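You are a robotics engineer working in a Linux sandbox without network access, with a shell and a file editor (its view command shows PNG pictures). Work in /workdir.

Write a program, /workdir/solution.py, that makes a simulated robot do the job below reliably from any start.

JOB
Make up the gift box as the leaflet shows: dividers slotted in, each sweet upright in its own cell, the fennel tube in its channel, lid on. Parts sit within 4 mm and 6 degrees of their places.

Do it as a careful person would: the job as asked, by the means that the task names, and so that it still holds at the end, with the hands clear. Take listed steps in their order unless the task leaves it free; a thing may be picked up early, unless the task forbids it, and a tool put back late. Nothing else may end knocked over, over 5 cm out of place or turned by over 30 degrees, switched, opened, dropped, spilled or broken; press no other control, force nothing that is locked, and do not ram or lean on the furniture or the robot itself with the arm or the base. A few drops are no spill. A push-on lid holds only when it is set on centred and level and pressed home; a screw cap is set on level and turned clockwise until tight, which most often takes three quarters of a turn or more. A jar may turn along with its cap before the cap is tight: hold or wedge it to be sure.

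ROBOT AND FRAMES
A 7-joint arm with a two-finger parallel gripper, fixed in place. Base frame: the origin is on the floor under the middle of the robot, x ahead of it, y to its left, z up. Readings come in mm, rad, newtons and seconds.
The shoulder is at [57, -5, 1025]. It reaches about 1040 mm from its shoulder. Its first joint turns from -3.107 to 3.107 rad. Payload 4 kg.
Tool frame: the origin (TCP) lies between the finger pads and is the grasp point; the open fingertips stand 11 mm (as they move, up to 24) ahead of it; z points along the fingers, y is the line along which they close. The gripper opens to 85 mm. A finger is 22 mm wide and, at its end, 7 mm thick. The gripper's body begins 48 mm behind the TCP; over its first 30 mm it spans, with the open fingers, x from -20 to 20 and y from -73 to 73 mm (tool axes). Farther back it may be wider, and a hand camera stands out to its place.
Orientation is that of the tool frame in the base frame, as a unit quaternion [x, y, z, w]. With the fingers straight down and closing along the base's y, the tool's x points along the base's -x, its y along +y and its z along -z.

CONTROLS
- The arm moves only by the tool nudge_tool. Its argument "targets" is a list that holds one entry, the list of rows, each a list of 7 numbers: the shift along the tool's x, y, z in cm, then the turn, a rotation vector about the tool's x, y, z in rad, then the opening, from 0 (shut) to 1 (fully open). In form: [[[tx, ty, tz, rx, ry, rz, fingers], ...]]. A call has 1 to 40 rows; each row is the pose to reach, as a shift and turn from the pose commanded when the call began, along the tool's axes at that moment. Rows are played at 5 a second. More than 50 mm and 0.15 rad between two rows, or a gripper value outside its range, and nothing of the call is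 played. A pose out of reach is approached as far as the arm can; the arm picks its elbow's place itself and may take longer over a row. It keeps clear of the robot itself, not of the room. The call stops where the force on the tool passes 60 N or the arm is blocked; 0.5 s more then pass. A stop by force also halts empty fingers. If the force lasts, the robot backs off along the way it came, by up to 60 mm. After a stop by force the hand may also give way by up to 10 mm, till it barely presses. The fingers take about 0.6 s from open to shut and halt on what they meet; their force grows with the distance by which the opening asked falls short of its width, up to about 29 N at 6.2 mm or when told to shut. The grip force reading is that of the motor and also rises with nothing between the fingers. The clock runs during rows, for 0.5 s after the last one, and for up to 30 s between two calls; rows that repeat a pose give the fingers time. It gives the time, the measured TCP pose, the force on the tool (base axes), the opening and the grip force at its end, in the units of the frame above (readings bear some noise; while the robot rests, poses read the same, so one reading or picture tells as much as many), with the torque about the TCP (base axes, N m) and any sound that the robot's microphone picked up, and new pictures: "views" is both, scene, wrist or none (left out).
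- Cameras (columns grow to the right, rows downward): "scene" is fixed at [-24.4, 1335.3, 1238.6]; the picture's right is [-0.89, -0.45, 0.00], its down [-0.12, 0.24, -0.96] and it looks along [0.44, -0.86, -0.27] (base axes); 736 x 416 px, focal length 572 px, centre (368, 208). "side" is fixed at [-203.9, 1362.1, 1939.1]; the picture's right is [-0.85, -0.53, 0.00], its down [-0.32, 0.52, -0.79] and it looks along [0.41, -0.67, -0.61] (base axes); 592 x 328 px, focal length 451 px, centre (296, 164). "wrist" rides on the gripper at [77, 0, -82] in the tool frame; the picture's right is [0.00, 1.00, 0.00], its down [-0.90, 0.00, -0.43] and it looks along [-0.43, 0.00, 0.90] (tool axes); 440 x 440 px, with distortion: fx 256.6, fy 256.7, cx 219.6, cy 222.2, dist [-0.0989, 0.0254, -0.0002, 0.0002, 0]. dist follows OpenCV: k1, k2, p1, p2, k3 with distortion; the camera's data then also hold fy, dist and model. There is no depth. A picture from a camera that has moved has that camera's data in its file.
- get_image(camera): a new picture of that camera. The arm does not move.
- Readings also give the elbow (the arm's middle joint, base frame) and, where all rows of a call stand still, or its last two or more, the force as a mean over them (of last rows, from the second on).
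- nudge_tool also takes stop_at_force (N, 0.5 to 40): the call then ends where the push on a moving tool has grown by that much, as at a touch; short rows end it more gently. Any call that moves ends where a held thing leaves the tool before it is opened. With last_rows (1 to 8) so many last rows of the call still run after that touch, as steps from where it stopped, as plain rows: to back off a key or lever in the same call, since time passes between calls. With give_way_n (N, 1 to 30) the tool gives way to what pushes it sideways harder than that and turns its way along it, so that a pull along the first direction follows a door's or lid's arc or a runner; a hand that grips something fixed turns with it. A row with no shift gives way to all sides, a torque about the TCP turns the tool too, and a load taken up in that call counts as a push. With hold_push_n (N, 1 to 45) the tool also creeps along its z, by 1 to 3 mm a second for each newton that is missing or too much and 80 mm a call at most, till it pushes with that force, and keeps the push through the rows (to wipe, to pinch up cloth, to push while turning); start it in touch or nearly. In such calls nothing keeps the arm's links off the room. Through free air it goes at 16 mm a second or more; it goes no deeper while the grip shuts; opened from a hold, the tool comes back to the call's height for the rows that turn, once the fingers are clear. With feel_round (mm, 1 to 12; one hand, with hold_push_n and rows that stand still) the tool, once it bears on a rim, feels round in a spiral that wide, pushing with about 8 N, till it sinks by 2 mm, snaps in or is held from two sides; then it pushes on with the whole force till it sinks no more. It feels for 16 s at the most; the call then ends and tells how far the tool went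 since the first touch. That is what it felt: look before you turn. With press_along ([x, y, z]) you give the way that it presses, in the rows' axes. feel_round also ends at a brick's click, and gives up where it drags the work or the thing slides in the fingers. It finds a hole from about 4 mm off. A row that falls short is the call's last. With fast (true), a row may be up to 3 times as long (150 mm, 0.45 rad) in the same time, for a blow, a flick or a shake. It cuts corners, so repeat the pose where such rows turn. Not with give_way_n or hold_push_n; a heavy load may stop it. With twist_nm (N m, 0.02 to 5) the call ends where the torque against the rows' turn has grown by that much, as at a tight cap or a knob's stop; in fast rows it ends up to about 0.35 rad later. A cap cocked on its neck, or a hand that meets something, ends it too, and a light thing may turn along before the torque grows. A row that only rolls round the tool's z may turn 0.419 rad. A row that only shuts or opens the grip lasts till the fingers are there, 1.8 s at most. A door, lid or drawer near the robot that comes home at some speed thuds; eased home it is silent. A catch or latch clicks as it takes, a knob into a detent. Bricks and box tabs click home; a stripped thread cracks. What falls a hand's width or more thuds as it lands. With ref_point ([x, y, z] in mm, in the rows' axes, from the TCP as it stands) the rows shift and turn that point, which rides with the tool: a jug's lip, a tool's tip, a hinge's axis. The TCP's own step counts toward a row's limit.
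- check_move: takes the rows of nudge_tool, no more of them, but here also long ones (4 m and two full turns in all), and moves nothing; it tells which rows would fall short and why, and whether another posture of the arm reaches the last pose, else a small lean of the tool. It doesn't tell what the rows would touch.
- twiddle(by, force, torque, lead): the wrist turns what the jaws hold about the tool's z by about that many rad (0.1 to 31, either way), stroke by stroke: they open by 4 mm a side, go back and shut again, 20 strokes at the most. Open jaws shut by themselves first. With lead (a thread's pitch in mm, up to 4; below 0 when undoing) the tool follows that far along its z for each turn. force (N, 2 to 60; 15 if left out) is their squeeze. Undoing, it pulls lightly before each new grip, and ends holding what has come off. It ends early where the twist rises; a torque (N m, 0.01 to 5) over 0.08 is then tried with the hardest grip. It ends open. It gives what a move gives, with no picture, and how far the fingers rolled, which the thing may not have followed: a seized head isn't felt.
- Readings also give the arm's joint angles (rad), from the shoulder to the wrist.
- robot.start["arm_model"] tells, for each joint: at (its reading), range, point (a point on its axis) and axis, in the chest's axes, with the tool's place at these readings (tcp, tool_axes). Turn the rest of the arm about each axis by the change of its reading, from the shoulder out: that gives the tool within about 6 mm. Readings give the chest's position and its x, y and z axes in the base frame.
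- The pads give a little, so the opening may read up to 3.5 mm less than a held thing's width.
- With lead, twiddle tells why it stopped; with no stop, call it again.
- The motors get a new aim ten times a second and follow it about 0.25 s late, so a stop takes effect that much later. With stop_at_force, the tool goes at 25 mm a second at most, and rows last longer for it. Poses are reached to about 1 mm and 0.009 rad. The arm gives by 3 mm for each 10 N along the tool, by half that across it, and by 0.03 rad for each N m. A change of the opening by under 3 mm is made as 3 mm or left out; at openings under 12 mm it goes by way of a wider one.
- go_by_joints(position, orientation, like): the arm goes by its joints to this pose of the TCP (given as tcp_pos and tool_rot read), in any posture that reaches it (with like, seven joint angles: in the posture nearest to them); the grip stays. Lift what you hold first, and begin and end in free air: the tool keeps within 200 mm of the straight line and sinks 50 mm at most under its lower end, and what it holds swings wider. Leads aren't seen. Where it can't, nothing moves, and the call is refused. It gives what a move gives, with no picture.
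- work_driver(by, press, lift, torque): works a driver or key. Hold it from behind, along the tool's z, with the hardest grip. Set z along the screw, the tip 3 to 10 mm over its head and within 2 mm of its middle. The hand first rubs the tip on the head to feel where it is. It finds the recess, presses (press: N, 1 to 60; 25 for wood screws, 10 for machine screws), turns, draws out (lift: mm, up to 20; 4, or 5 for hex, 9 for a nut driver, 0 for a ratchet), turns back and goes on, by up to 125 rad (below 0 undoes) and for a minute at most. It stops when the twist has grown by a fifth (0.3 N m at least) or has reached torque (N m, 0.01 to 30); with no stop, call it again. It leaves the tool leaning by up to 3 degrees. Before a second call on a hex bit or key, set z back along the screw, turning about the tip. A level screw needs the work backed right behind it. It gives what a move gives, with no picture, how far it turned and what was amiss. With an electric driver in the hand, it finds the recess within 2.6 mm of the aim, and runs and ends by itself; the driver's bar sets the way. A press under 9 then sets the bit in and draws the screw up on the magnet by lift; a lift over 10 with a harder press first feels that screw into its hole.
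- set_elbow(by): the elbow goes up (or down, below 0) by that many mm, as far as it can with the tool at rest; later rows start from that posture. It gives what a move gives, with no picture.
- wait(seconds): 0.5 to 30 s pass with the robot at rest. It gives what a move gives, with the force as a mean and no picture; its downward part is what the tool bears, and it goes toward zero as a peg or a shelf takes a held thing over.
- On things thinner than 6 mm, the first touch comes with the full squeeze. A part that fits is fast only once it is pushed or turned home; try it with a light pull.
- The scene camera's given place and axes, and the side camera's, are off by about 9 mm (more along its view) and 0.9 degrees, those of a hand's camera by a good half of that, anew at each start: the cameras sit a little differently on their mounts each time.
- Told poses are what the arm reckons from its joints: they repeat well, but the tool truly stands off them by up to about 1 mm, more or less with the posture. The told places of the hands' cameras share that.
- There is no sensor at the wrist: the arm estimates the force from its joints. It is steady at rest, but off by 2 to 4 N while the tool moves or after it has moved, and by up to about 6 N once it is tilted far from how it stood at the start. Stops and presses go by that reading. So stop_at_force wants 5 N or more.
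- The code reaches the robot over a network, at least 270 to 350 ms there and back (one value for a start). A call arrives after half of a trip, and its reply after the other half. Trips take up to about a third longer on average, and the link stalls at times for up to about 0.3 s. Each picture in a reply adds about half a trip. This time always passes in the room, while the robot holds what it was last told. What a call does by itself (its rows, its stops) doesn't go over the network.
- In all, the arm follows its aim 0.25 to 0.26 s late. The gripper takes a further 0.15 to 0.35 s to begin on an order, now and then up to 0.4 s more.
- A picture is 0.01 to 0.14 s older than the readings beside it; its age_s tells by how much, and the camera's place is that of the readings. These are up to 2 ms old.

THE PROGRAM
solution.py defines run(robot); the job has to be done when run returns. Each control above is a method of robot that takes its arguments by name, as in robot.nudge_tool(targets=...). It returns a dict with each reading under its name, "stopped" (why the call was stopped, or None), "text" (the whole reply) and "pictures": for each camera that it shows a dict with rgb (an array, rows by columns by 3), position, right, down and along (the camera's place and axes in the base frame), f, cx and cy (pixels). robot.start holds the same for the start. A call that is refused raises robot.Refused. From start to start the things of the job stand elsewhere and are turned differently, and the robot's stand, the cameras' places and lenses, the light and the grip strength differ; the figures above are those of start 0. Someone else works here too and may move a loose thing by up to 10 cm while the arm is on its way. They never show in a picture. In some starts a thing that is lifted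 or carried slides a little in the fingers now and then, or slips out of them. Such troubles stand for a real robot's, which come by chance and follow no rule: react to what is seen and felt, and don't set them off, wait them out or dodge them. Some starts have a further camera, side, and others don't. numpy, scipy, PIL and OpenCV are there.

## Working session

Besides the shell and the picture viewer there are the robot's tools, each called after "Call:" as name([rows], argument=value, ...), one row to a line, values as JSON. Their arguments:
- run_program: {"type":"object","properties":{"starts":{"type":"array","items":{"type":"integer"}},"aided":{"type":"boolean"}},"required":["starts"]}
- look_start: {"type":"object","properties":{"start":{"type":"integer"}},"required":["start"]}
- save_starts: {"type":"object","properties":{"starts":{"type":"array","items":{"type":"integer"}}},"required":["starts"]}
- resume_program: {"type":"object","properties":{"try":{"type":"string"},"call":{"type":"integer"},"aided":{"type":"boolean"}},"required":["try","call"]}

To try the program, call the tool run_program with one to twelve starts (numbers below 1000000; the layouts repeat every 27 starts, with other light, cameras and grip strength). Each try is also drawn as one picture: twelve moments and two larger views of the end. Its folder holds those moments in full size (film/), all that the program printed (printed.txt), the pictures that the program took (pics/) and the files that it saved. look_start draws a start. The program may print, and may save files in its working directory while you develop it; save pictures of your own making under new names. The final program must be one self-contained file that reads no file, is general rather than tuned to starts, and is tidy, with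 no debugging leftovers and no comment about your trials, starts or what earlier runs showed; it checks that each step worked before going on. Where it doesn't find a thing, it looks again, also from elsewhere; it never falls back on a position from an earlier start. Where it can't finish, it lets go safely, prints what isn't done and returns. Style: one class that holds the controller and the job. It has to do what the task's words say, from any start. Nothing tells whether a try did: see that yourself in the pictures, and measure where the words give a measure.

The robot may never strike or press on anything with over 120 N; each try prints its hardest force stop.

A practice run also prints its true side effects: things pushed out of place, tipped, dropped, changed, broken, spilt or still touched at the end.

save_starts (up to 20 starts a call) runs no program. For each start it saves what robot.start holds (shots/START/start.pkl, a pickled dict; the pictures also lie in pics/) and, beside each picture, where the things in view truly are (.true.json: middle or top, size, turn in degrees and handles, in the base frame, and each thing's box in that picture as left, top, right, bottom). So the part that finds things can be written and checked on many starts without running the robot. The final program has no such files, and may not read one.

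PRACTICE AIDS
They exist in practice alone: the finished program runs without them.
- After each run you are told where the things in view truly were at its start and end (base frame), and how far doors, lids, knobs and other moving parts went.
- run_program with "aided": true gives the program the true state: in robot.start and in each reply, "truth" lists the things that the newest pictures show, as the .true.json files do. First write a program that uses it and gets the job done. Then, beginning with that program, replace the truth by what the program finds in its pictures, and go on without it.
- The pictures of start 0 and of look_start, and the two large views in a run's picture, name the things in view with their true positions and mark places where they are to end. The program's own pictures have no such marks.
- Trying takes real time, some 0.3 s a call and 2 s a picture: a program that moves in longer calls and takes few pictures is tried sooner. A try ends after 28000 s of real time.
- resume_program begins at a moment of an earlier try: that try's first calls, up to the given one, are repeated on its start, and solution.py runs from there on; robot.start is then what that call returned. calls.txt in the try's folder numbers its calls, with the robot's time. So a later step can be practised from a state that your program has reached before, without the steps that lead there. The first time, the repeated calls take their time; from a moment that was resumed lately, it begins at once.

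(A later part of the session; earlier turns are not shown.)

View /workdir/runs/046_start1008/film.png

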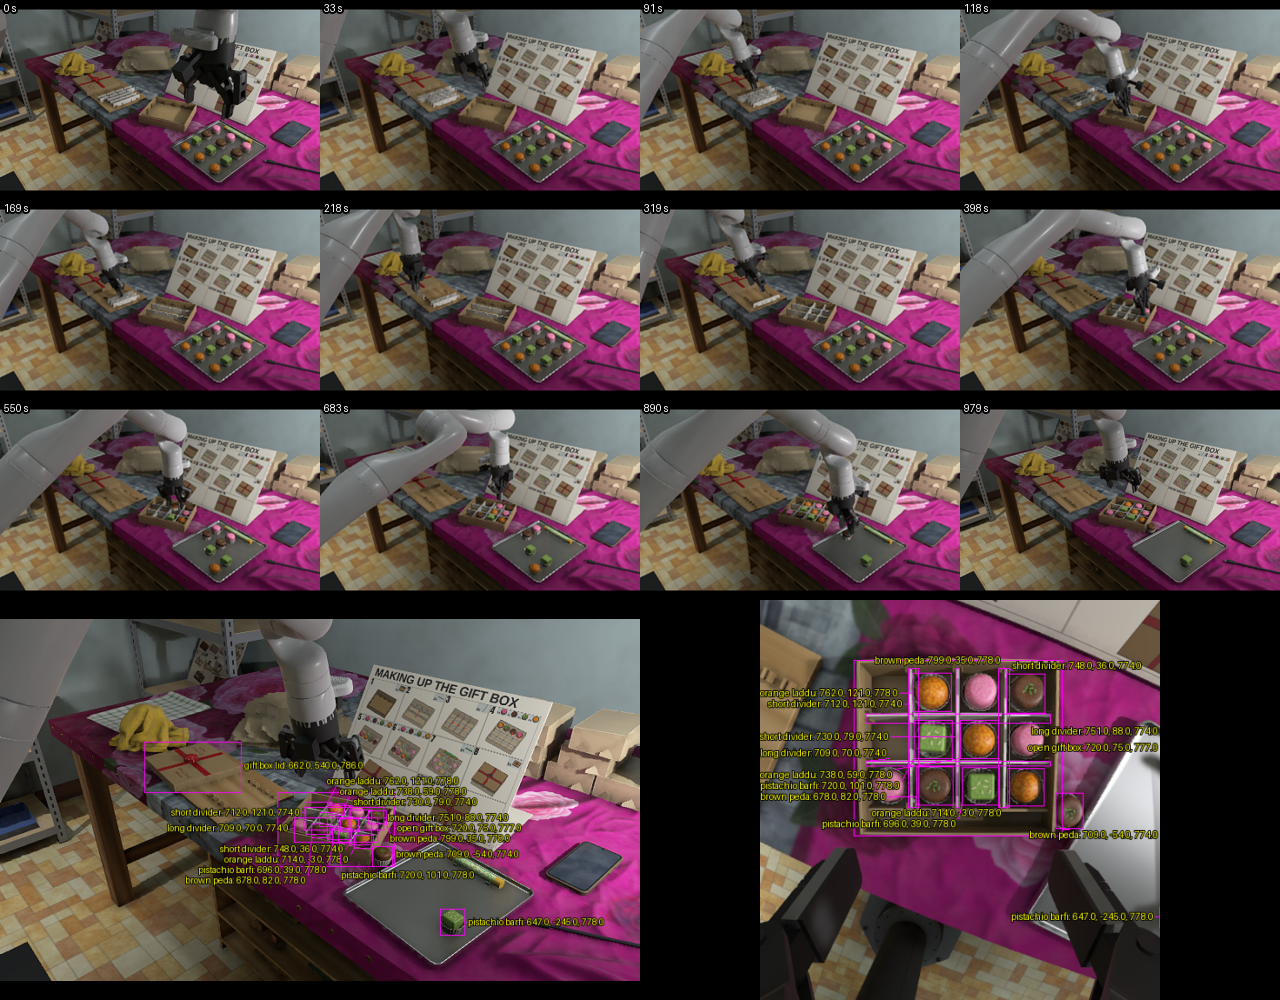

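```bash
cd /workdir && sed -n 1,65p p2.py && sed -n 660,892p p2.py
```

```text
# ---------------------------------------------------------------- the job

@lru_cache
def finger_outline(opening):
    """Points on both fingers, in the tool's frame, from the tips up."""
    points = []
    for up in (*np.arange(0.0, 22.0, 1.5), *np.arange(24.0, 46.0, 3.0)):
        across = opening / 2 + np.linspace(0, np.interp(up, (6, 10, 22, 45), (7, 13, 13, 17)), 4)
        points.append(corners(np.linspace(-11, 11, 5), (*across, *-across), [tip_length(opening) - up]))
    return np.vstack(points)


@lru_cache
def hand_outline(opening):
    """Points on the fingers, on the gripper's body and on the wrist behind it."""
    body = corners((-20, 20), np.linspace(-73, 73, 9), (-48, -63, -78))
    ring = np.array([(np.cos(angle), np.sin(angle), 0) for angle in np.arange(0, 360, 20) * DEG])
    wrist = [radius * ring + [0, 0, z] for radius, z in ((42, -92), (42, -110), (42, -130), (50, -150), (50, -170))]
    return np.vstack([finger_outline(opening), body, *wrist])


def box_blocks(box, inside):
    """The box as blocks, filled to a height. A block is the pose of the middle of its top and its half sizes."""
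    (x, y), half = BOX_HALF - CARD / 2, CARD / 2
    return [(box @ pose((0, 0, inside)), BOX_HALF),
            *((box @ pose((side * x, 0, BOX_HEIGHT)), (half, BOX_HALF[1])) for side in (-1, 1)),
            *((box @ pose((0, side * y, BOX_HEIGHT)), (BOX_HALF[0], half)) for side in (-1, 1))]


def headroom(tool, opening, blocks, sweets=(), floor=TRAY):
    """By how much the hand has to stay over this pose to clear the floor, these blocks and these sweets."""
    points = apply(tool, hand_outline(opening))
    ground = np.full(len(points), floor)
    for top, half in blocks:
        over = np.all(np.abs((points - top[:3, 3]) @ top[:3, :2]) < np.add(half, 1.5), axis=1)
        ground[over] = np.maximum(ground[over], top[2, 3])
    for sweet in sweets:
        near = np.linalg.norm((points - sweet[:3, 3])[:, :2], axis=1) < SWEET_WIDTH / 2 - 1
        ground[near] = np.maximum(ground[near], sweet[2, 3] + SWEET_HEIGHT)
    return max(0.0, np.max(ground + 0.7 - points[:, 2]))


def room_to_grip(tool, wide, narrow, *surroundings, **options):
    """The headroom that lets the fingers shut from one opening to another and catch nothing else."""
    return max(headroom(tool, opening, *surroundings, **options) for opening in (wide, (wide + narrow) / 2, narrow))


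def divider_outline(length):
    """Points round a divider, in the frame of the middle of its top edge."""
    return corners((-length / 2 - 2, length / 2 + 2), (-4, 4), (0, -DIVIDER_HEIGHT))


def awkward(tool, rise):
    """Whether the hand can't work at this pose and that far above it."""
    return not in_reach(tool, rise) or twist(tool) > 100 * DEG


def unmasked(view):
    """The view with nothing marked as covered, for things between the fingers."""
    """The same view for looking at what is between the fingers."""
    return altered(view, free=np.ones_like(view.free))



    # ------------------------------------------------------------ the sweets

    def sweet_in_cell(self, kind, cell):
        """The pose of the sweet that stands in a cell, in that cell's frame, or None."""
        place = self.box @ pose((*cell, FLOOR))
        sweet = refine_sweet(self.box_view, kind, place[:3, 3])
        if sweet is None or shows_cup(self.box_view, kind, place):
            return None
        yaw = wrap(yaw_of(sweet) - yaw_of(place), np.pi / 2) if kind == "barfi" else 0.0
        return pose(apply(inverse(place), sweet[:3, 3]), yaw)

    def sweet_is_in(self, kind, cell, within=3.7, turn=5.5 * DEG):
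        sweet = self.sweet_in_cell(kind, cell)
        dbg("  sweet?", kind, cell, None if sweet is None else (sweet[:2, 3], yaw_of(sweet) / DEG, refine_sweet.body))  # DBG
        return sweet is not None and np.linalg.norm(sweet[:2, 3]) < within and abs(yaw_of(sweet)) < turn

    def loose_sweets(self, view, kind, centre, radius):
        return [(score, sweet) for score, sweet in search_sweets(view, kind, centre, radius)
                if score > SWEET_SCORE and not over_box(self.box, sweet[0, 3], sweet[1, 3])]

    def set_down_pose(self, cell, held):
        """The best pose to let a held sweet go at, and its cost: mostly the height that the sweet has to drop."""
        choices = []
        for quarter in range(4):
            tool = self.box @ pose((*cell, FLOOR), quarter * np.pi / 2) @ inverse(held)
            drop = headroom(tool, SWEET_WIDTH + 4, self.box_blocks)
            choices.append((drop + twist(tool) + 100 * awkward(tool, 45), shifted(tool, dz=drop)))
        return cheapest(choices)

    def plan_sweet_grasp(self, sweet, kind, cell, others):
        """The grasp that keeps the fingers off the other sweets and suits the cell."""
        choices = []
        for pitch in np.array([12, 18, 24, 30]) * DEG:
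            held = inverse(hand_pose((0, 0, SWEET_GRIPPED_AT), hand_axes(0, pitch), SWEET_WIDTH))
            cost = self.set_down_pose(cell, held)[0]
            for turn in np.arange(0, 360, 90 if kind == "barfi" else 15) * DEG:
                turned = sweet @ pose(yaw=turn)
                tool = turned @ inverse(held)
                tips = apply(tool, finger_outline(44)[:200])
                gap = min((np.linalg.norm((tips - other)[:, :2], axis=1).min() - SWEET_WIDTH / 2
                           for other in others), default=99)
                choices.append((cost + 2 * twist(tool) + 3 * max(0, 8 - gap) + 100 * awkward(tool, 45), tool, turned))
        return cheapest(choices)[1:]

    def take_sweet(self, kind, cell):
        """Lifts a loose sweet. The load's frame is the middle of its underside."""
        def search(view, centre, radius):
            return best_of([(0.0, pose(centre)), *self.loose_sweets(view, kind, centre, radius)])

        wide, sweet = self.find(kind, search, SWEET_SCORE)
        view = self.look_over(sweet[:3, 3], 185, pitch=15 * DEG)
        sweet = refine_sweet(view, kind, np.r_[sweet[:2, 3], ground_at(view, sweet[:3, 3])])
        if sweet is None:
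            dbg("  GONE")  # DBG
            return False
        self.left_standing = []
        for picture, radius in ((view, 80), (wide, 240)):
            for each in SWEET_SEEN_AT:
                known = [sweet] + [other for _, other in self.left_standing]
                self.left_standing += [(each, new) for _, new in self.loose_sweets(picture, each, sweet[:3, 3], radius)
                                       if min(apart(new, other) for other in known) > 20]
        others = [other[:3, 3] for _, other in self.left_standing]
        grasp, sweet = self.plan_sweet_grasp(sweet, kind, cell, others)
        dbg("sweet", kind, sweet[:3, 3], len(others), np.array(heading_and_lean(grasp)[0]) / DEG, np.linalg.norm(heading_and_lean(grasp)[1]) / DEG, refine_sweet.body, search(view, sweet[:3, 3], 10)[0])  # DBG
        view = self.move(shifted(grasp, dz=24), opening=44.0, look=True)
        seen = refine_sweet(unmasked(view), kind, sweet[:3, 3], shaded=True)
        dbg("  there", None if seen is None else (apply(inverse(sweet), seen[:3, 3])[:2], refine_sweet.body))  # DBG
        if seen is None or apart(seen, sweet) > 4 or self.lower(grasp) > 2:
            return False
        if not self.grip_softly(self.sweet_grips[kind], SWEET_WIDTH - 5):
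            return False
        self.sweet_grips[kind] = self.opening + (self.reply["finger_force"] - 4.2) / 12
        sweet = pose(apply(self.tool @ inverse(grasp), sweet[:3, 3]), yaw_of(sweet))
        return self.lift(kind, sweet, corners((-19, 19), (-19, 19), (0, SWEET_HEIGHT)), CARRY_HEIGHT - sweet[2, 3])

    def carry_sweet(self, kind, cell):
        def release(held):
            return self.set_down_pose(cell, held)[1]

        view = self.take_sweet(kind, cell) and self.hover(release, CARRY_HEIGHT, self.move)
        if not view:
            return
        expected = view.tool @ self.load.held
        seen = refine_sweet(unmasked(view), kind, expected[:3, 3], shaded=True)
        dbg("  held", None if seen is None else (apply(inverse(expected), seen[:3, 3])[:2], refine_sweet.body), self.width, self.reply["finger_force"])  # DBG
        if seen is not None:
            # Small offsets are partly the picture's own error; across the fingers there can't be a large one.
            along, across, _ = apply(inverse(expected), seen[:3, 3])
            along = along if abs(along) > 3.5 else 0.4 * along
            self.load.held = self.load.held @ pose((along, np.clip(0.8 * across, -1, 1), 0))
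            self.move(shifted(self.aim, *(release(self.load.held) - self.aim)[:2, 3], dz=-8))
        if self.load and self.lower(release(self.load.held)) < 2:
            self.let_go(SWEET_WIDTH + 4)
            self.served.add(cell)
        self.put_back()

    def centre_sweet(self, kind, cell):
        """Draws a sweet that stands off the middle of its cell there."""
        for _ in range(3):
            sweet = self.sweet_in_cell(kind, cell)
            if sweet is None or self.sweet_is_in(kind, cell, 2.4, 4 * DEG):
                return
            goal = self.box @ pose((*cell, FLOOR + SWEET_HEIGHT))
            top = goal @ sweet
            axes = (hand_axes(bearing(top[:3, 3]) + np.pi / 2, 0, roll) for roll in ROLLS)
            touch = min((hand_pose(top[:3, 3], each, 0) for each in axes),
                        key=lambda tool: 100 * (not in_reach(tool, 25)) + tool[2, 2])
            self.slide(touch, 0.0, goal @ pose(-0.2 * sweet[:3, 3]) @ inverse(top))
            self.check_box()

    def cell_is_filled(self, kind, cell):
        """Whether the sweet stands in its cell. Where one that should be there doesn't show, looks again."""
        if cell in self.served and self.sweet_in_cell(kind, cell) is None:
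            self.check_box()
            if self.sweet_in_cell(kind, cell) is None:
                self.box_view = self.look_over(apply(self.box, (*cell, GRID_TOP)), 170)
        return self.sweet_in_cell(kind, cell) is not None

    def place_sweet(self, kind, cell):
        if not self.cell_is_filled(kind, cell):
            self.lifted = None
            self.carry_sweet(kind, cell)
            self.check_box()
            if self.lifted and not self.cell_is_filled(kind, cell):
                self.rescue_sweet(kind, self.lifted)
        self.centre_sweet(kind, cell)

    # ------------------------------------------------------------ a sweet that has fallen

    def boxed_sweets(self):
        """Kind and pose of each sweet that stands in its cell."""
        cells = [(kind, self.box @ pose((*cell, FLOOR)), self.sweet_in_cell(kind, cell)) for kind, cell in CELLS]
        return [(kind, place @ sweet) for kind, place, sweet in cells if sweet is not None]

    def see_fallen_sweet(self, kind, near, standing):
        """The pose of the middle of a sweet that lies anyhow round a point, or None."""
        def fit(point, radius):
            views = self.look_round(point)
            for view in views:
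                for other, sweet in standing:
                    if other == kind:
                        hide(view, apply(sweet, 1.15 * sweet_shape(kind).points + [0, 0, SWEET_HEIGHT / 2]))
            return fit_sweet(views, kind, point, radius)

        best = (0.2, None)
        for shift in SEARCH_SHIFTS:
            score, sweet = fit(near + shift, 75)
            dbg("  fallen?", score, sweet[:3, 3], tilt_of(sweet) / DEG)  # DBG
            if score > 0.12:
                score, sweet = fit(sweet[:3, 3], 20)
                dbg("  fallen", score, sweet[:3, 3], tilt_of(sweet) / DEG)  # DBG
                best = best_of([best, (score, sweet)])
            if best[0] > 0.35:
                break
        return best[1]

    def plan_fallen_grasp(self, sweet, shape, others, failed):
        """The grasp and opening that reach deepest past what stands round, and let the hand turn the sweet upright."""
        middle, ways = sweet[:3, 3], [(7, 0, 0)]
        if over_box(self.box, *middle[:2]) and middle[2] < BENCH + GRID_TOP + 4:
            # In a cell, a finger may edge in between the sweet and the box's wall.
            cell = min((apply(self.box, (*cell, 0)) for _, cell in CELLS), key=lambda at: np.hypot(*(at - middle)[:2]))
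            middle = np.r_[cell[:2], middle[2]]
            ways += [(0.5, 3.5 * side, roll * side * DEG) for side in (-1, 1) for roll in (-7, 0, 7)]
        others = [other for other in others if apart(other, sweet) < 130]
        choices = []
        for heading, pitch in product(yaw_of(self.box) + np.arange(0, 360, 10) * DEG, FALLEN_PITCHES):
            for play, aside, roll in ways:
                axes = hand_axes(heading, pitch, roll)
                width = round(np.ptp(apply(sweet, shape.points) @ axes[:3, 1]) + 1)
                tool = hand_pose(middle + apply(axes, (0, aside, 4)), axes, width)
                over = room_to_grip(tool, width + play, width - 6, self.box_blocks, others)
                skew = np.arcsin(min(1.0, abs(axes[:3, 1] @ sweet[:3, 2])))
                left = min(tilt_of(hand_axes(0, end) @ inverse(axes) @ sweet) for end in RIGHTING_PITCHES)
                cost = 2 * over + 10 * np.sin(2 * skew) + 6 * max(left, 0.2) + 0.5 * twist(tool) + abs(aside)
                cost += 12 * sum(abs(axes[:3, 1] @ grasp[:3, 1]) > 0.85 for grasp in failed)
                unfit = not in_reach(tool, 50) or self.near_leaflet(tool, pitch)
                choices.append((cost + 1000 * unfit, shifted(tool, dz=over), width + play, width))
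        dbg("  plan", cheapest(choices)[0], cheapest(choices)[2:])  # DBG
        return cheapest(choices)[1:]

    def near_leaflet(self, tool, pitch):
        """Whether the hand would come too close to the leaflet, which leans behind the box."""
        return apart(tool, self.box) < 170 and pitch < (10 * DEG if twist(tool) < 80 * DEG else 0)

    def plan_righting(self, spot, others):
        """The pose that sets the load down on a spot as upright as the hand can."""
        choices = []
        for heading in bearing(spot) + np.arange(-90, 91, 15) * DEG:
            for pitch in RIGHTING_PITCHES:
                sweet = hand_axes(heading, pitch) @ self.load.held
                lowest = apply(sweet, self.load.outline)[:, 2].min()
                tool = pose(spot - [*sweet[:2, 3], lowest - 1]) @ hand_axes(heading, pitch)
                over = headroom(tool, self.width + 8, self.box_blocks, others)
                cost = 2 * over + 15 * tilt_of(sweet) + twist(tool) + 1000 * awkward(tool, 50)
                choices.append((cost, shifted(tool, dz=over)))
        dbg("  righting", cheapest(choices)[0])  # DBG
        return cheapest(choices)[1]

    def rescue_sweet(self, kind, lost):
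        """Stands a sweet that has fallen back on the spot that it came from."""
        spot, near, shape, failed = lost.origin[:3, 3], lost.last_at, sweet_shape(kind), []
        for _ in range(2 * TRIES):
            self.check_box()
            standing = self.boxed_sweets() + self.left_standing
            dbg("RESCUE", kind, [other for other, _ in standing].count(kind), len(standing), near)  # DBG
            if [other for other, _ in standing].count(kind) >= len(ROWS):
                return
            sweet = self.see_fallen_sweet(kind, near, standing)
            if sweet is None:
                return
            near, others = sweet[:3, 3], [other for _, other in standing]
            if tilt_of(sweet) < 50 * DEG:
                if near[2] < TRAY + 21 and not over_box(self.box, *near[:2]):
                    self.last_seen[kind] = near
                    return
                sweet = pose(near)
            grasp, opening, width = self.plan_fallen_grasp(sweet, shape, others, failed)
            self.travel(shifted(grasp, dz=35), opening=opening)
            gripped = self.lower(grasp) < 4 and self.grip_softly(width - 1, 24)
            if gripped and self.lift(kind, sweet, shape.points, CARRY_HEIGHT + 22 - near[2]):
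                load, goal = self.load, self.plan_righting(spot, others)
                self.move(shifted(goal, dz=CARRY_HEIGHT + 4 - spot[2]), step=25.0)
                if self.load:
                    self.lower(goal)
                    self.let_go(load.width + 8)
                near, failed = load.last_at, []
            else:
                failed.append(grasp)

    # ------------------------------------------------------------ the tube
```

```bash
cd /workdir && ls runs/046_start1008/pics | tail -20; cat mont.py; sed -n 365,375p runs/046_start1008/calls.txt | cut -c1-200
```

```text
428_wrist.json
428_wrist.png
431_wrist.json
431_wrist.png
432_wrist.json
432_wrist.png
433_wrist.json
433_wrist.png
434_wrist.json
434_wrist.png
437_wrist.json
437_wrist.png
438_wrist.json
438_wrist.png
439_wrist.json
439_wrist.png
440_wrist.json
440_wrist.png
443_wrist.json
443_wrist.png
import pickle,cv2,numpy as np,sys
def mont(ims,cols,sc,fn='v/a.png'):
    ims=list(ims)
    while len(ims)%cols: ims.append(ims[0]*0)
    m=np.vstack([np.hstack(ims[i:i+cols]) for i in range(0,len(ims),cols)])
    cv2.imwrite(fn,cv2.resize(m,None,fx=sc,fy=sc,interpolation=cv2.INTER_CUBIC if sc>=1 else cv2.INTER_AREA)[:,:,::-1])
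if __name__=='__main__':
    L=pickle.load(open(sys.argv[1]+'/log.pkl','rb'))
    idx=[max(j for j in range(len(L)) if j<=i%len(L) and 'wrist' in (L[j].get('pictures') or {})) for i in eval(sys.argv[2])]; print(idx); mont([L[i]['pictures']['wrist']['rgb'] for i in idx],int(sys.argv[3]),float(sys.argv[4]),sys.argv[5] if len(sys.argv)>5 else 'v/a.png')
365 914.0 s nudge_tool
366 916.1 s nudge_tool
367 920.6 s nudge_tool
368 922.6 s nudge_tool
369 924.7 s nudge_tool
370 927.9 s nudge_tool
371 930.0 s nudge_tool
372 932.2 s nudge_tool
373 934.0 s nudge_tool
374 935.6 s nudge_tool
375 938.3 s nudge_tool
```

```bash
cd /workdir && python3 mont.py runs/046_start1008 "[338,368,370,371]" 4 0.9; sed -n 66,372p p2.py
```

```text
[338, 368, 370, 371]
class GiftBoxPacker:
    """Drives the arm and packs the box."""

    def __init__(self, robot):
        self.robot = robot
        self.mount = np.eye(4)
        self.gains = np.ones(3)
        self.white = np.full(3, 175.0, np.float32)
        self.opening = FULL_OPENING
        self.sweet_grips = dict.fromkeys(SWEET_SEEN_AT, SWEET_WIDTH - 1.8)
        self.spares = [(pose((0, row, DIVIDER_HEIGHT)), length) for row, (length, *_) in zip(RACK_ROWS, DIVIDERS)]
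        self.overview, self.left_standing = [], []
        self.last_seen, self.homes, self.seated, self.served = {}, {}, set(), set()
        self.box = self.box_view = self.rack = self.load = self.lifted = None
        self.read(robot.start)
        self.aim = self.tool

    # ------------------------------------------------------------ moving

    def read(self, reply):
        self.reply = reply
        self.tool = pose(reply["tcp_pos"], turn=Rotation.from_quat(reply["tool_rot"]).as_rotvec())
        self.width = reply["gripper_width"]

    def path(self, stations, step):
        """Poses from the present aim through the stations; the hand never turns through its wrist's stop."""
        heading, lean = heading_and_lean(self.aim)
        wrist = bearing(self.aim[:3, 3]) + self.reply["joint angles"][6]
        last = np.r_[self.aim[:3, 3], wrist + wrap(heading - wrist), lean]
        poses = []
        for station in stations:
            heading, lean = heading_and_lean(station)
            goal = np.r_[station[:3, 3], outward(heading, station[:3, 3], 2 * np.pi), lean]
            change = goal - last
            turn = abs(change[3]) + np.linalg.norm(change[4:])
            count = int(np.ceil(max(np.linalg.norm(change[:3]) / step, turn / 0.14, 0.1)))
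            for share in np.arange(1, count + 1) / count:
                at = last + share * change
                poses.append(pose(at[:3], turn=at[4:]) @ hand_axes(at[3], 0))
            last = goal
        return poses

    def play(self, poses, look=False, pressing=False, **options):
        """Plays poses as rows, and keeps track of the pose that the arm aims at, which it only nearly reaches."""
        for first in range(0, len(poses), 40):
            batch = poses[first:first + 40]
            steps = [inverse(self.aim) @ each for each in batch]
            rows = [[*step[:3, 3] / 10, *turn_of(step), self.opening / FULL_OPENING] for step in steps]
            views = "wrist" if look and first + 40 >= len(poses) else "none"
            self.read(self.robot.nudge_tool(targets=[np.array(rows).tolist()], views=views, **options))
            if self.load:
                self.load.last_at = (self.tool @ self.load.held)[:3, 3]
                if self.width < self.opening + 0.6:
                    dbg("LOST", self.load.name, self.tool[:3, 3], self.width, self.opening)  # DBG
                    self.last_seen[self.load.name], self.load = self.load.last_at, None
            if self.reply["stopped"]:
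                self.aim = self.tool
                return False
            error = inverse(batch[-1]) @ self.tool
            small = np.linalg.norm(error[:3, 3]) < 2 and np.linalg.norm(turn_of(error)) < 1 * DEG
            share = 0.0 if pressing else 0.25 if small else 1.0
            self.aim = batch[-1] @ pose(share * error[:3, 3], turn=share * turn_of(error))
        return True

    def move(self, *stations, opening=None, step=45.0, look=False):
        """Moves through free air. With look, gives the wrist camera's view from the end."""
        if opening is not None:
            self.opening = opening
        for _ in range(3):
            poses = self.path(stations, step)
            if self.play(poses + poses[-1:] * (2 if look else 1), look):
                return self.view() if look else None
            stations = (shifted(self.aim, dz=20), *stations[-2:])
        raise RuntimeError(f"the arm was stopped on its way: {self.reply['stopped']}")

    def raise_elbow(self):
        """Takes an arm that stands with its elbow to the side into its upright posture, far from the joints' stops."""
        if abs(self.reply["joint angles"][2]) > 0.9:
            tool = pose((420, 0, BENCH + 330)) @ hand_axes(0, 0)
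            self.read(self.robot.go_by_joints(position=tool[:3, 3].tolist(), like=UPRIGHT_POSTURE,
                                              orientation=Rotation.from_matrix(tool[:3, :3]).as_quat().tolist()))
            self.aim = self.tool
            dbg("posture", self.reply["joint angles"], self.reply["stopped"])  # DBG

    def travel(self, target, **options):
        """Moves by way of a safe height."""
        stations = [target]
        if np.linalg.norm((target - self.aim)[:2, 3]) > 30:
            stations = [shifted(end, dz=TRAVEL_HEIGHT - end[2, 3]) for end in (self.aim, target)
                        if end[2, 3] < TRAVEL_HEIGHT - 5] + stations
        return self.move(*stations, **options)

    def lower(self, target, force=7.0, step=3.0):
        """Goes to a pose gently, till it is there or meets something. Gives the height that is left."""
        self.play(self.path([target], step), pressing=True, stop_at_force=force)
        dbg("  lower", self.tool[2, 3] - target[2, 3], self.reply["ft_force"], (self.reply["stopped"] or "")[:50])  # DBG
        return self.tool[2, 3] - target[2, 3]

    def rise(self, height, **options):
        return self.move(shifted(self.aim, dz=height), step=12.0, **options)

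    def feel_home(self, seat, clear, force, offsets):
        """Presses the load into its seat from a clear height; where it catches, tries a little to the side."""
        for offset in offsets:
            aim = pose(offset) @ seat
            self.move(shifted(self.aim, dz=seat[2, 3] + clear - self.aim[2, 3]), shifted(aim, dz=clear), step=3.0)
            if self.load and self.lower(shifted(aim, dz=-7), force, 2.0) < 7 + 5:
                return True
        return False

    # ------------------------------------------------------------ holding

    def grip(self, opening):
        self.opening = opening
        for _ in range(3):
            if self.play([self.aim] * 4, pressing=True):
                break

    def grip_softly(self, asked, least):
        """Shuts on a sweet, from the opening asked down, with too little force to dent it. False if it isn't there."""
        for _ in range(20):
            self.grip(asked)
            force = self.reply["finger_force"]
            dbg("  grip", asked, self.width, force)  # DBG
            if 2 <= force <= 6.5 and self.width > asked + 0.7:
                return True
            self.grip(asked + 4)
            asked += np.clip((force - 5) / 4.5, -1.1, 2.0)
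            if asked < least:
                break
        return False

    def lift(self, name, thing, outline, height):
        """Lifts what the fingers have shut on, given its pose and its outline in that frame. False if it isn't held."""
        self.load = self.lifted = SimpleNamespace(name=name, held=inverse(self.tool) @ thing, outline=outline,
                                                  origin=thing, rest=self.aim, width=self.width)
        self.rise(height)
        return self.load is not None

    def let_go(self, opening):
        self.load = None
        self.grip(opening)
        self.rise(35)

    def put_back(self):
        """Sets the load down at its place of rest. False if it is no longer held."""
        load = self.load
        if load:
            self.rise(25)
            self.travel(shifted(load.rest, dz=45), step=25.0)
        if not self.load:
            return False
        self.lower(load.rest)
        self.let_go(load.width + 9)
        return True

    def slide(self, touch, opening, change):
        """Lays a fingertip on a light thing's top with about 2 N, and draws it along by a change of pose."""
        self.travel(shifted(touch, dz=25), opening=opening)
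        forces = []
        if self.lower(shifted(touch, dz=4), 5.0) < 1.5:
            for height in np.arange(3.5, -3.5, -0.6):
                self.play([shifted(touch, dz=height)] * 5, pressing=True)
                forces.append(self.reply["ft_force"][2])
                if len(forces) > 3 and forces[-1] > np.median(forces[:-1]) + 1.7:
                    self.play(self.path([change @ self.aim], 1.0), pressing=True)
                    break
        dbg("  slide", forces)  # DBG
        self.rise(25)

    # ------------------------------------------------------------ looking

    def view(self):
        view = make_view(self.reply["pictures"]["wrist"], self.mount, self.tool, self.width, self.gains)
        if self.load:
            hide(view, apply(self.tool @ self.load.held, self.load.outline))
        return view

    def look_over(self, point, height, heading=None, pitch=20 * DEG, back=0.0):
        heading = bearing(point) if heading is None else heading
        opening = None if self.load else FULL_OPENING
        if self.aim[2, 3] < TRAVEL_HEIGHT - 50:
            self.rise(30)
        eye = eye_pose(point, height + max(0, self.mount[2, 3]), heading, pitch, back)
        return self.travel(eye, opening=opening, look=True)

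    def look_round(self, point):
        """Three views of a point from different sides."""
        spots = apply(pose((*point[:2], BENCH + 20), bearing(point)), [(-45, 50, 0), (45, 0, 0), (-45, -50, 0)])
        return [self.look_over(spot, 175, bearing(point)) for spot in spots]

    def survey(self, shift=(0, 0)):
        """Takes pictures of the whole bench."""
        self.overview = [self.look_over((*np.add(spot, shift), BENCH), 390, 0.0, 25 * DEG) for spot in SURVEY_SPOTS]

    def find(self, name, search, least):
        """Finds a thing from close by: where it was last seen, else where pictures of the whole bench show it."""
        near = self.last_seen.get(name)
        for shift in (None, (0, 0), (70, -90), (-30, 90)):
            if shift:
                self.survey(shift)
            if shift or near is None:
                found = [search(view, view.camera[:3, 3] + [60, 0, 0], 240) for view in self.overview]
                near = best_of(found)[1][:3, 3]
            view = self.look_over((*near[:2], BENCH), 290, back=40)
            score, place = search(view, near, 160)
            dbg("find", name, round(score, 2), place[:2, 3], yaw_of(place) / DEG)  # DBG
            if score >= least:
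                self.last_seen[name] = place[:3, 3]
                return view, place
        raise RuntimeError(f"no {name} was found")

    # ------------------------------------------------------------ the box

    @property
    def box_blocks(self):
        return box_blocks(self.box, GRID_TOP)

    def look_at_box(self, box):
        middle = apply(box, (0, 0, BOX_HEIGHT))
        return self.look_over(middle, 200, outward(yaw_of(box), middle, np.pi / 2), back=25)

    def find_box(self):
        """Finds the box anew, and the side that its channel is on."""
        for _ in range(TRIES):
            _, box = self.find("box", search_box, 0.6)
            view = self.look_at_box(box)
            fit = refine_box(view, search_box(view, box[:3, 3], 30)[1])
            if fit is None or len(fit.hits) < 60:
                self.last_seen.pop("box")
                self.survey()
                continue
            box = pose((*fit.pose[:2, 3], BENCH), yaw_of(fit.pose))
            if self.box is None:
                self.box = box @ pose(yaw=np.pi * (channel_side(view, fit.pose) < 0))
            self.box, self.box_view = aligned(box, self.box), view
            dbg("box", self.box[:3, 3], yaw_of(self.box) / DEG, channel_side(view, self.box), len(fit.hits))  # DBG
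            return
        raise RuntimeError("the box's rim could not be made out")

    def balance_colours(self):
        """Learns the gains that take the colour cast off the pictures, from the card inside the box."""
        def search(view, centre, radius):
            return best_of(search_box(altered(view, rgb=balanced(view.rgb, gains)), centre, radius) for gains in CASTS)

        view, box = self.find("box", search, 0.55)
        colours, seen, _, _ = plan(view, box, *BOX_HALF - 10, 2.0)
        colours = colours[seen & (colours.max(2) < 240)] + 1
        self.gains = CARD_TINT / np.median(colours / colours[:, 1:2], axis=0)
        dbg("gains", self.gains)  # DBG
        for view in self.overview:
            view.rgb = balanced(view.rgb, self.gains)

    def calibrate_camera(self):
        """Learns how the camera sits on the hand by looking at the box from several sides."""
        for _ in range(TRIES):
            middle = apply(self.find("box", search_box, 0.55)[1], (0, 0, BOX_HEIGHT))
            across = pose(yaw=bearing(middle))[:3, 1]
            stands = ((0, 0, 200), (70, 0, 230), (0, 70, 250), (0, -70, 250), (-70, 0, 230), (0, 0, 170))
            mount = calibrate([self.look_over(middle + aside * across, height, bearing(middle) + turn * DEG, back=20)
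                               for turn, aside, height in stands], middle)
            dbg("calib", getattr(calibrate, "info", None))  # DBG
            if mount is not None:
                self.mount = mount
                for view in self.overview:
                    view.camera = view.told @ mount
                return
        raise RuntimeError("the pictures of the box don't agree")

    def box_in(self, view, within, least_hits=0):
        """The box's pose as a view shows it, or None unless that is near where it was."""
        fit = refine_box(view, self.box, 6.0)
        dbg("  box", fit and (fit.pose[:3, 3], yaw_of(fit.pose) / DEG, len(fit.hits)))  # DBG
        if fit is None or len(fit.hits) < least_hits or apart(fit.pose, self.box) > within:
            return None
        return pose((*fit.pose[:2, 3], BENCH), yaw_of(fit.pose))

    def check_box(self):
        """Takes a new picture of the whole box and brings its pose up to date."""
        self.box_view = self.look_at_box(self.box)
        box = self.box_in(self.box_view, 6.0, 70)
        if box is None:
            self.find_box()
        else:
            self.box = box

    def hover(self, place, bottom, go):
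        """Brings the load over the box, which may have been moved meanwhile. Gives the view from there.

        Place gives the tool's goal from the load's pose in the hand, bottom is the height to keep
        the load at, and go is the way to move. Gives None if the load is lost.
        """
        unmoved = False
        for _ in range(TRIES):
            if not self.load:
                return None
            goal, before = place(self.load.held), self.box
            lowest = apply(goal @ self.load.held, self.load.outline)[:, 2].min()
            view = go(shifted(goal, dz=bottom - lowest), step=25.0, look=True)
            if self.load and (unmoved or self.box_in(view, 4.0) is not None):
                return view
            self.check_box()
            unmoved = apart(before, self.box) < 3
        raise RuntimeError("the box does not stay in its place")

    # ------------------------------------------------------------ the dividers
```

View /workdir/v/a.png

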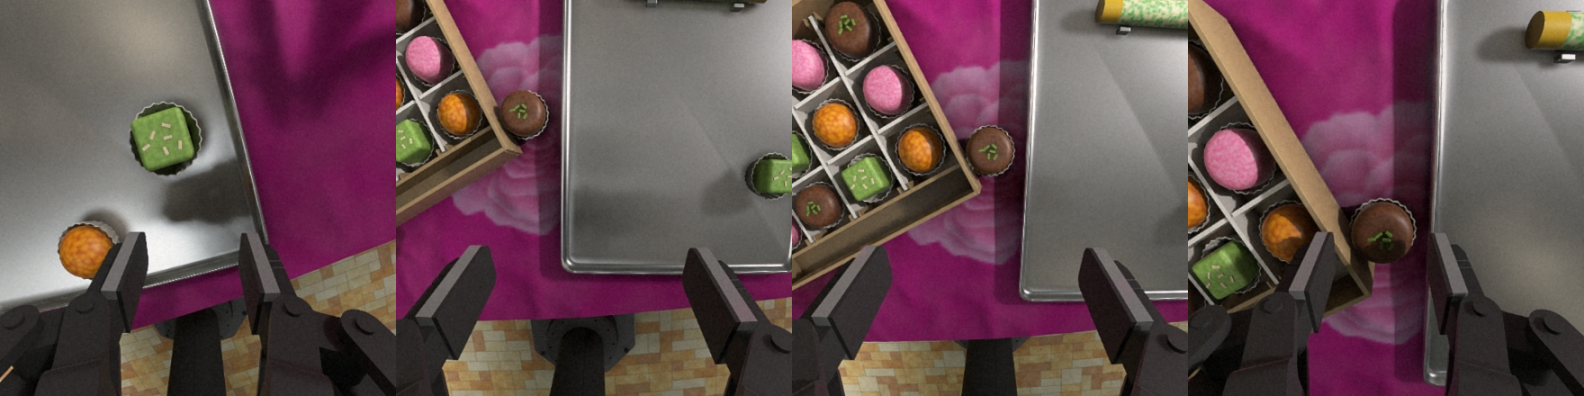

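```bash
cd /workdir && sed -n 373,659p p2.py
```

```text
    def find_rack(self):
        for _ in range(TRIES):
            self.rack = refine_rack(*self.find("rack of dividers", search_rack, 0.5))
            if self.rack is not None:
                return
            self.last_seen.pop("rack of dividers")
            self.survey()
        raise RuntimeError("the edges of the rack's board could not be made out")

    def check_rack(self):
        """Brings the rack's pose up to date, unless a divider may cover the edge of its board."""
        edge = self.board_edge()
        if apart(edge, pose(self.last_seen.get("divider", SHOULDER))) > 60:
            rack = refine_rack(self.look_over(apply(edge, (0, 40, 0)), 200, back=10), self.rack)
            dbg("RESCUE divider", None if rack is None else (inverse(self.rack) @ rack)[:3, 3])  # DBG
            self.rack = self.rack if rack is None else rack

    def in_box(self, number):
        _, x, y, yaw = DIVIDERS[number]
        return self.box @ pose((x, y, GRID_TOP), yaw)

    def divider_is_in(self, number):
        """Whether a divider shows in its place and is home. One that has only dropped in is pressed with a finger."""
        top = self.in_box(number)
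        if not shows_divider(self.box_view, top, DIVIDERS[number][0]):
            return False
        if number not in self.seated:
            touch = hand_pose(top[:3, 3], hand_axes(outward(yaw_of(top), top[:3, 3]), 15 * DEG), 0)
            touch = shifted(touch, dz=headroom(touch, 0, self.box_blocks))
            self.travel(shifted(touch, dz=28), opening=0.0)
            if self.lower(shifted(touch, dz=-6), 10, 2.0) < 6 + 1.5:
                self.seated.add(number)
            self.rise(25)
        return number in self.seated

    def see_divider(self, top, length):
        """The pose of the middle of the top edge of a divider that stands about there, right way up; or None."""
        for height, back in ((160, -12), (190, 0), (175, -30)):
            view = self.look_over(top[:3, 3], height, yaw_of(top), 15 * DEG, back)
            trace = trace_divider(view, top, length)
            dbg("  trace", trace and (trace.ends, apply(inverse(top), trace.pose[:3, 3])))  # DBG
            if trace is None or None in trace.ends or abs(trace.ends[1] - trace.ends[0] - length) > 5:
                continue
            seen, self.white = trace.pose @ pose((np.mean(trace.ends), 0, 0)), trace.colour
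            dbg("  notches", length, notched([view], shifted(seen, dz=-DIVIDER_HEIGHT / 2), length, 1))  # DBG
            if (notched([view], shifted(seen, dz=-DIVIDER_HEIGHT / 2), length, 1) > 0.12) == (length == LONG):
                return seen
        return None

    def take_divider(self, top, length):
        """Lifts a divider that should stand with the middle of its top edge at a pose, which is the load's frame."""
        self.last_seen["divider"] = top[:3, 3]
        top = self.see_divider(pose(top[:3, 3], outward(yaw_of(top), top[:3, 3])), length)
        if top is None:
            return False
        grasp = hand_pose(apply(top, (1, 0, -9)), hand_axes(yaw_of(top), 15 * DEG), CARD)
        grasp = shifted(grasp, dz=headroom(grasp, CARD, [], floor=BOARD + 0.5))
        self.move(shifted(grasp, dz=22), opening=13.0)
        if self.lower(grasp) > 7:
            return False
        self.grip(0.0)
        return self.lift("divider", top, divider_outline(length), BOARD + 65 - top[2, 3])

    def see_held_divider(self, view, length):
        """Corrects the divider's pose in the hand from the half of it that shows."""
        expected = view.tool @ self.load.held
        trace = trace_divider(unmasked(view), expected, length, 4.0, start=20.0)
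        dbg("  held", trace and (apply(inverse(expected), trace.pose[:3, 3]), wrap(yaw_of(trace.pose) - yaw_of(expected)) / DEG, trace.ends))  # DBG
        if trace is not None:
            along = 0.0 if trace.ends[1] is None else trace.ends[1] - length / 2
            self.load.held = inverse(view.tool) @ trace.pose @ pose((along, 0, 0))

    def carry_divider(self, number):
        def seat(held):
            top = self.in_box(number)
            return pose(top[:3, 3], outward(yaw_of(top), top[:3, 3])) @ inverse(held)

        # Carried crosswise, a divider that slips lies on top of the rack and doesn't jam between its rows.
        length, top = DIVIDERS[number][0], self.aim @ self.load.held
        turn = np.copysign(35 * DEG, wrap(heading_and_lean(seat(self.load.held))[0] - heading_and_lean(self.aim)[0]))
        self.move(shifted(top @ pose(yaw=turn) @ inverse(self.load.held), dz=TRAVEL_HEIGHT - self.aim[2, 3]))
        for _ in range(3):
            view = self.hover(seat, CARRY_HEIGHT, self.travel)
            if view is None:
                return
            before = seat(self.load.held)
            self.see_held_divider(view, length)
            box = self.box_in(view, 2.0)
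            self.box = self.box if box is None else box
            if apart(before, seat(self.load.held)) < 0.6:
                break
        held = self.load.held
        top = seat(held) @ held
        # Off its seat, the divider's ends pass the rim with room to spare.
        if length == LONG:
            askew = top @ pose(yaw=-12 * DEG * np.sign(wrap(yaw_of(top) - bearing(top[:3, 3]))))
        else:
            askew = pose(3 * self.box[:3, 1]) @ top
        self.move(shifted(askew, dz=37) @ inverse(held))
        offsets = [aside * top[:3, 1] for aside in (0, 0.9, -0.9, 1.8, -1.8)]
        if self.lower(shifted(askew, dz=24) @ inverse(held), 8) < 2 and self.feel_home(seat(held), 24, 12, offsets):
            self.let_go(13.0)
            self.seated.add(number)
        elif self.put_back():
            self.spares.append((inverse(self.rack) @ self.lifted.origin, length))

    def spare_count(self, length):
        return sum(other == length for _, other in self.spares)

    def slot_divider(self, number):
        """Slots in a divider. One that isn't where it should stand is fetched first, unless the others hem it in."""
        length = DIVIDERS[number][0]
        needed = sum(other == length for other, *_ in DIVIDERS[number:])
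        if self.spare_count(length) < needed:
            self.rescue_divider(number)
        index = next((index for index, (_, other) in enumerate(self.spares) if other == length), None)
        if index is not None and self.take_divider(self.rack @ self.spares.pop(index)[0], length):
            self.carry_divider(number)
        self.check_box()

    # ------------------------------------------------------------ a divider that has fallen

    def other_dividers(self, number):
        """Top and length of the dividers that are in the box already or stand ready."""
        return ([(self.in_box(other), DIVIDERS[other][0]) for other in range(number)]
                + [(self.rack @ top, length) for top, length in self.spares])

    def divider_blocks(self, number):
        """What the hand has to clear: the box and its channel, the board, the rack's pegs and the other dividers."""
        return [*box_blocks(self.box, FLOOR),
                (self.box @ pose((0, CHANNEL_WALL_Y, GRID_TOP)), (BOX_HALF[0], CARD / 2)),
                (self.rack @ pose((0, 100, 0)), (BOARD_SIDE + 4, 104 - BOARD_END)),
                *((self.rack @ pose((side * 46, 0, 12)), (6, 57)) for side in (-1, 1)),
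                *((top, (length / 2, CARD / 2)) for top, length in self.other_dividers(number))]

    def board_edge(self):
        """A frame at the foot of the board's side that faces the robot, with y into the board."""
        sides = [self.rack @ pose((side * BOARD_SIDE, -5, BENCH - BOARD), side * np.pi / 2) for side in (-1, 1)]
        return min(sides, key=lambda edge: np.linalg.norm(edge[:3, 3] - SHOULDER))

    def see_fallen_divider(self, number):
        """The pose of the middle of a divider that lies anyhow between the rack and the box, or None."""
        def without_others(view):
            view = altered(view, rgb=view.rgb * 200 / self.white, free=view.free.copy())
            for top, size in self.other_dividers(number):
                hide(view, apply(top, divider_outline(size) * [1, 0.7, 0.25]))
            return view

        def search(view, *_):
            spots = [*np.linspace(apply(self.rack, (0, 45, 0)), self.box[:3, 3], 4), self.board_edge()[:3, 3]]
            return best_of(search_fallen_divider(without_others(view), spot, 75, length) for spot in spots)

        length = DIVIDERS[number][0]
        view, guess = self.find("divider", search, 0.15)
        heading = outward(yaw_of(guess), guess[:3, 3], np.pi / 2)
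        across = pose(guess[:3, 3], outward(yaw_of(guess), guess[:3, 3]))
        views = [self.look_over(apply(across, (0, aside, 0)), 215, heading, back=28) for aside in (-90, 0, 90)]
        score, divider = fit_divider([without_others(each) for each in views], guess, view.camera[:3, 3], length)
        dbg("  fallen divider", score, divider[:3, 3], Rotation.from_matrix(divider[:3, :3]).as_euler("ZYX") / DEG, fit_divider.notches)  # DBG
        return divider if score > 0.05 else None

    def edge_pose(self, held):
        """The tool's pose that sets a divider down at the board's edge.

        One that is held by its faces stands there, or falls flat if it is upside down.
        One that is held by its edges lies a little more than half over the edge, so that it tips.
        """
        if abs(held[1, 1]) < 0.95:
            place = pose((0, -2.5, BOARD - BENCH + 2), turn=(-np.pi / 2, 0, 0))
        elif held[2, 2] < 0:
            place = pose((0, -BESIDE_BOARD, 10))
        else:
            place = pose((0, -BESIDE_BOARD, 10), turn=(210 * DEG, 0, 0))
        tools = (self.board_edge() @ place @ pose(yaw=half) @ inverse(held) for half in (0, np.pi))
        return min(tools, key=lambda tool: 10 * tool[2, 2] + twist(tool))

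    def plan_divider_grasp(self, divider, length, blocks, failed):
        """The grasp that reaches best past both sides of a divider: how far it does, its pose and its opening."""
        section = corners([0], (-CARD / 2, CARD / 2), (-DIVIDER_HEIGHT / 2, DIVIDER_HEIGHT / 2))
        way = divider[:3, 0] * [1, 1, abs(divider[2, 0]) > 2 * DEG]
        choices = []
        for half, roll in product((0, np.pi), np.arange(-24, 25, 8) * DEG):
            square = lengthwise(divider[:3, 3], way) @ hand_axes(half, 0, roll)
            _, across, deep = apply(inverse(square) @ divider, section).T
            width = round(np.ptp(across))
            touched = [deep[side * across > (side * across).max() - 1.5].min() for side in (-1, 1)]
            depth = deep.min() + 10 if width < 9 else deep.max() + 4
            skew = abs(np.sin(2 * np.arccos(abs(square[:3, 1] @ divider[:3, 1]))))
            for along, pitch, play in product(np.linspace(-1, 1, 11) * (length / 2 - 10), range(-12, 37, 12), (5, 10)):
                tool = square @ hand_pose((along, 0, depth), pose(turn=(0, pitch * DEG, 0)), width)
                lean = heading_and_lean(tool)[1]
                if not in_reach(tool, 50) or self.near_leaflet(tool, lean @ tool[:3, 1]) or twist(tool) > 135 * DEG:
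                    continue
                over = room_to_grip(tool, width + play, 0, blocks, floor=BENCH)
                past = depth - over + 0.12 * abs(pitch) - np.array(touched)
                cost = 3 * np.sum(np.maximum(4 - past, 0)) + 0.3 * over + 3 * skew + 3 * (play < 10) + abs(along) / 20
                cost += 8 * np.linalg.norm(lean) + abs(pitch) / 12 + np.exp(3 * (twist(tool) - 110 * DEG))
                cost += 4 * sum(apart(tool, other) < 20 for other in failed)
                choices.append((cost, past.min(), shifted(tool, dz=over), width + play))
                if cost <= min(choice[0] for choice in choices): best = (cost, 0, width + play, along, pitch, roll / DEG, past.min(), twist(tool) / DEG)  # DBG
        if not choices:
            raise RuntimeError("a divider has fallen out of reach")
        dbg("  divider plan", best)  # DBG
        return cheapest(choices)[1:]

    def fetch_divider(self, divider, length, blocks, grasp, opening):
        """Takes a fallen divider to the board's edge. False if the fingers don't get hold of it."""
        self.travel(grasp @ pose((0, 0, -45)), opening=opening)
        self.lower(grasp, 5.0, 2.0)
        # The fingers shut in stages, so as not to buckle it if they have it by its edges.
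        for stage in (DIVIDER_HEIGHT - 2.5, DIVIDER_HEIGHT - 5.5, 0.0):
            if stage < opening - 3:
                self.grip(stage)
                if self.width > stage + 1 and self.reply["finger_force"] > 3:
                    break
        dbg("  gripped", self.width, self.reply["finger_force"])  # DBG
        if self.opening == 0 and self.width > CARD + 1:
            self.let_go(opening)
            return False
        held = inverse(self.tool) @ divider
        held[1, 3] = 0
        if self.opening == 0:
            skew = wrap(np.arctan2(held[1, 2], held[1, 1]), np.pi)
            held = shifted(held, dz=(np.cos(skew) - 1) * DIVIDER_HEIGHT / 2) @ pose(turn=(skew, 0, 0))
        if not self.lift("divider", self.tool @ held, divider_shape(length).points, BENCH + 85 - divider[2, 3]):
            return False
        goal = self.edge_pose(held)
        goal = shifted(goal, dz=headroom(goal, self.width + 4, blocks, floor=BENCH))
        self.move(shifted(goal, dz=75), step=25.0)
        self.move(shifted(goal, dz=15), step=20.0)
        if self.load:
            self.lower(goal, 5.0)
            self.last_seen["divider"] = self.board_edge()[:3, 3]
            self.let_go(self.width + 6)
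        return True

    def drag_divider(self, divider, length, blocks):
        """Draws a divider to where the fingers have more room."""
        level = lengthwise(divider[:3, 3], divider[:3, 0])
        changes = [pose(level[:3, :2] @ shift) for shift in ((0, -11), (0, 11), (-70, 0), (70, 0))]
        change = max(changes, key=lambda each: min(2, self.plan_divider_grasp(each @ divider, length, blocks, [])[0])
                     - (apart(each @ divider, self.box) + apart(each @ divider, divider)) / 60)
        axes = hand_axes(outward(yaw_of(level), level[:3, 3]), 12 * DEG)
        self.slide(hand_pose(apply(level, (0, 0, CARD / 2 + 2)), axes, 0), 0.0, change)

    def push_upright(self, edge):
        """Pushes the foot of a divider that leans on the board's edge till it stands against it."""
        start, end, back = (hand_pose(apply(edge, (0, -11 - gap, 0)), hand_axes(yaw_of(edge) + np.pi / 2, 0), 0)
                            for gap in (22, CARD, 10))
        self.travel(shifted(start, dz=25), opening=0.0)
        self.lower(start, 5.0)
        self.play(self.path([end, end, back], 1.5), pressing=True)
        dbg("  pushed", self.reply["ft_force"], self.reply["stopped"])  # DBG
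        self.rise(35)

    def rescue_divider(self, number):
        """Stands a divider that has fallen up beside the board."""
        length, failed = DIVIDERS[number][0], []
        for _ in range(2 * TRIES):
            self.check_rack()
            self.check_box()
            divider = self.see_fallen_divider(number)
            if divider is None:
                self.last_seen.pop("divider")
                self.survey()
                continue
            place = inverse(self.board_edge()) @ divider
            along, off, up = place[:3, 3]
            at_edge = abs(place[0, 0]) > 0.995 and abs(along) < 45 and off < 3 and up < 14
            if at_edge and place[2, 2] > 0.9:
                top = pose((*divider[:2, 3], BENCH + DIVIDER_HEIGHT), yaw_of(divider))
                self.spares.insert(0, (inverse(self.rack) @ top, length))
                return
            if at_edge and off > -8 and place[1, 2] > 0.3:
                self.push_upright(self.board_edge() @ pose((along, 0, 0)))
                continue
            blocks = self.divider_blocks(number)
            past, grasp, opening = self.plan_divider_grasp(divider, length, blocks, failed)
            if past > -1 and len(failed) < 2:
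                # Where they barely reach past it, the fingertips go down till they touch what it lies on.
                grasp = shifted(grasp, dz=-4 * (past < 4))
                failed = [] if self.fetch_divider(divider, length, blocks, grasp, opening) else failed + [grasp]
            elif self.spare_count(length) and up > 8 and not over_box(self.box, *divider[:2, 3]):
                return
            else:
                self.drag_divider(divider, length, blocks)
                failed = []
```

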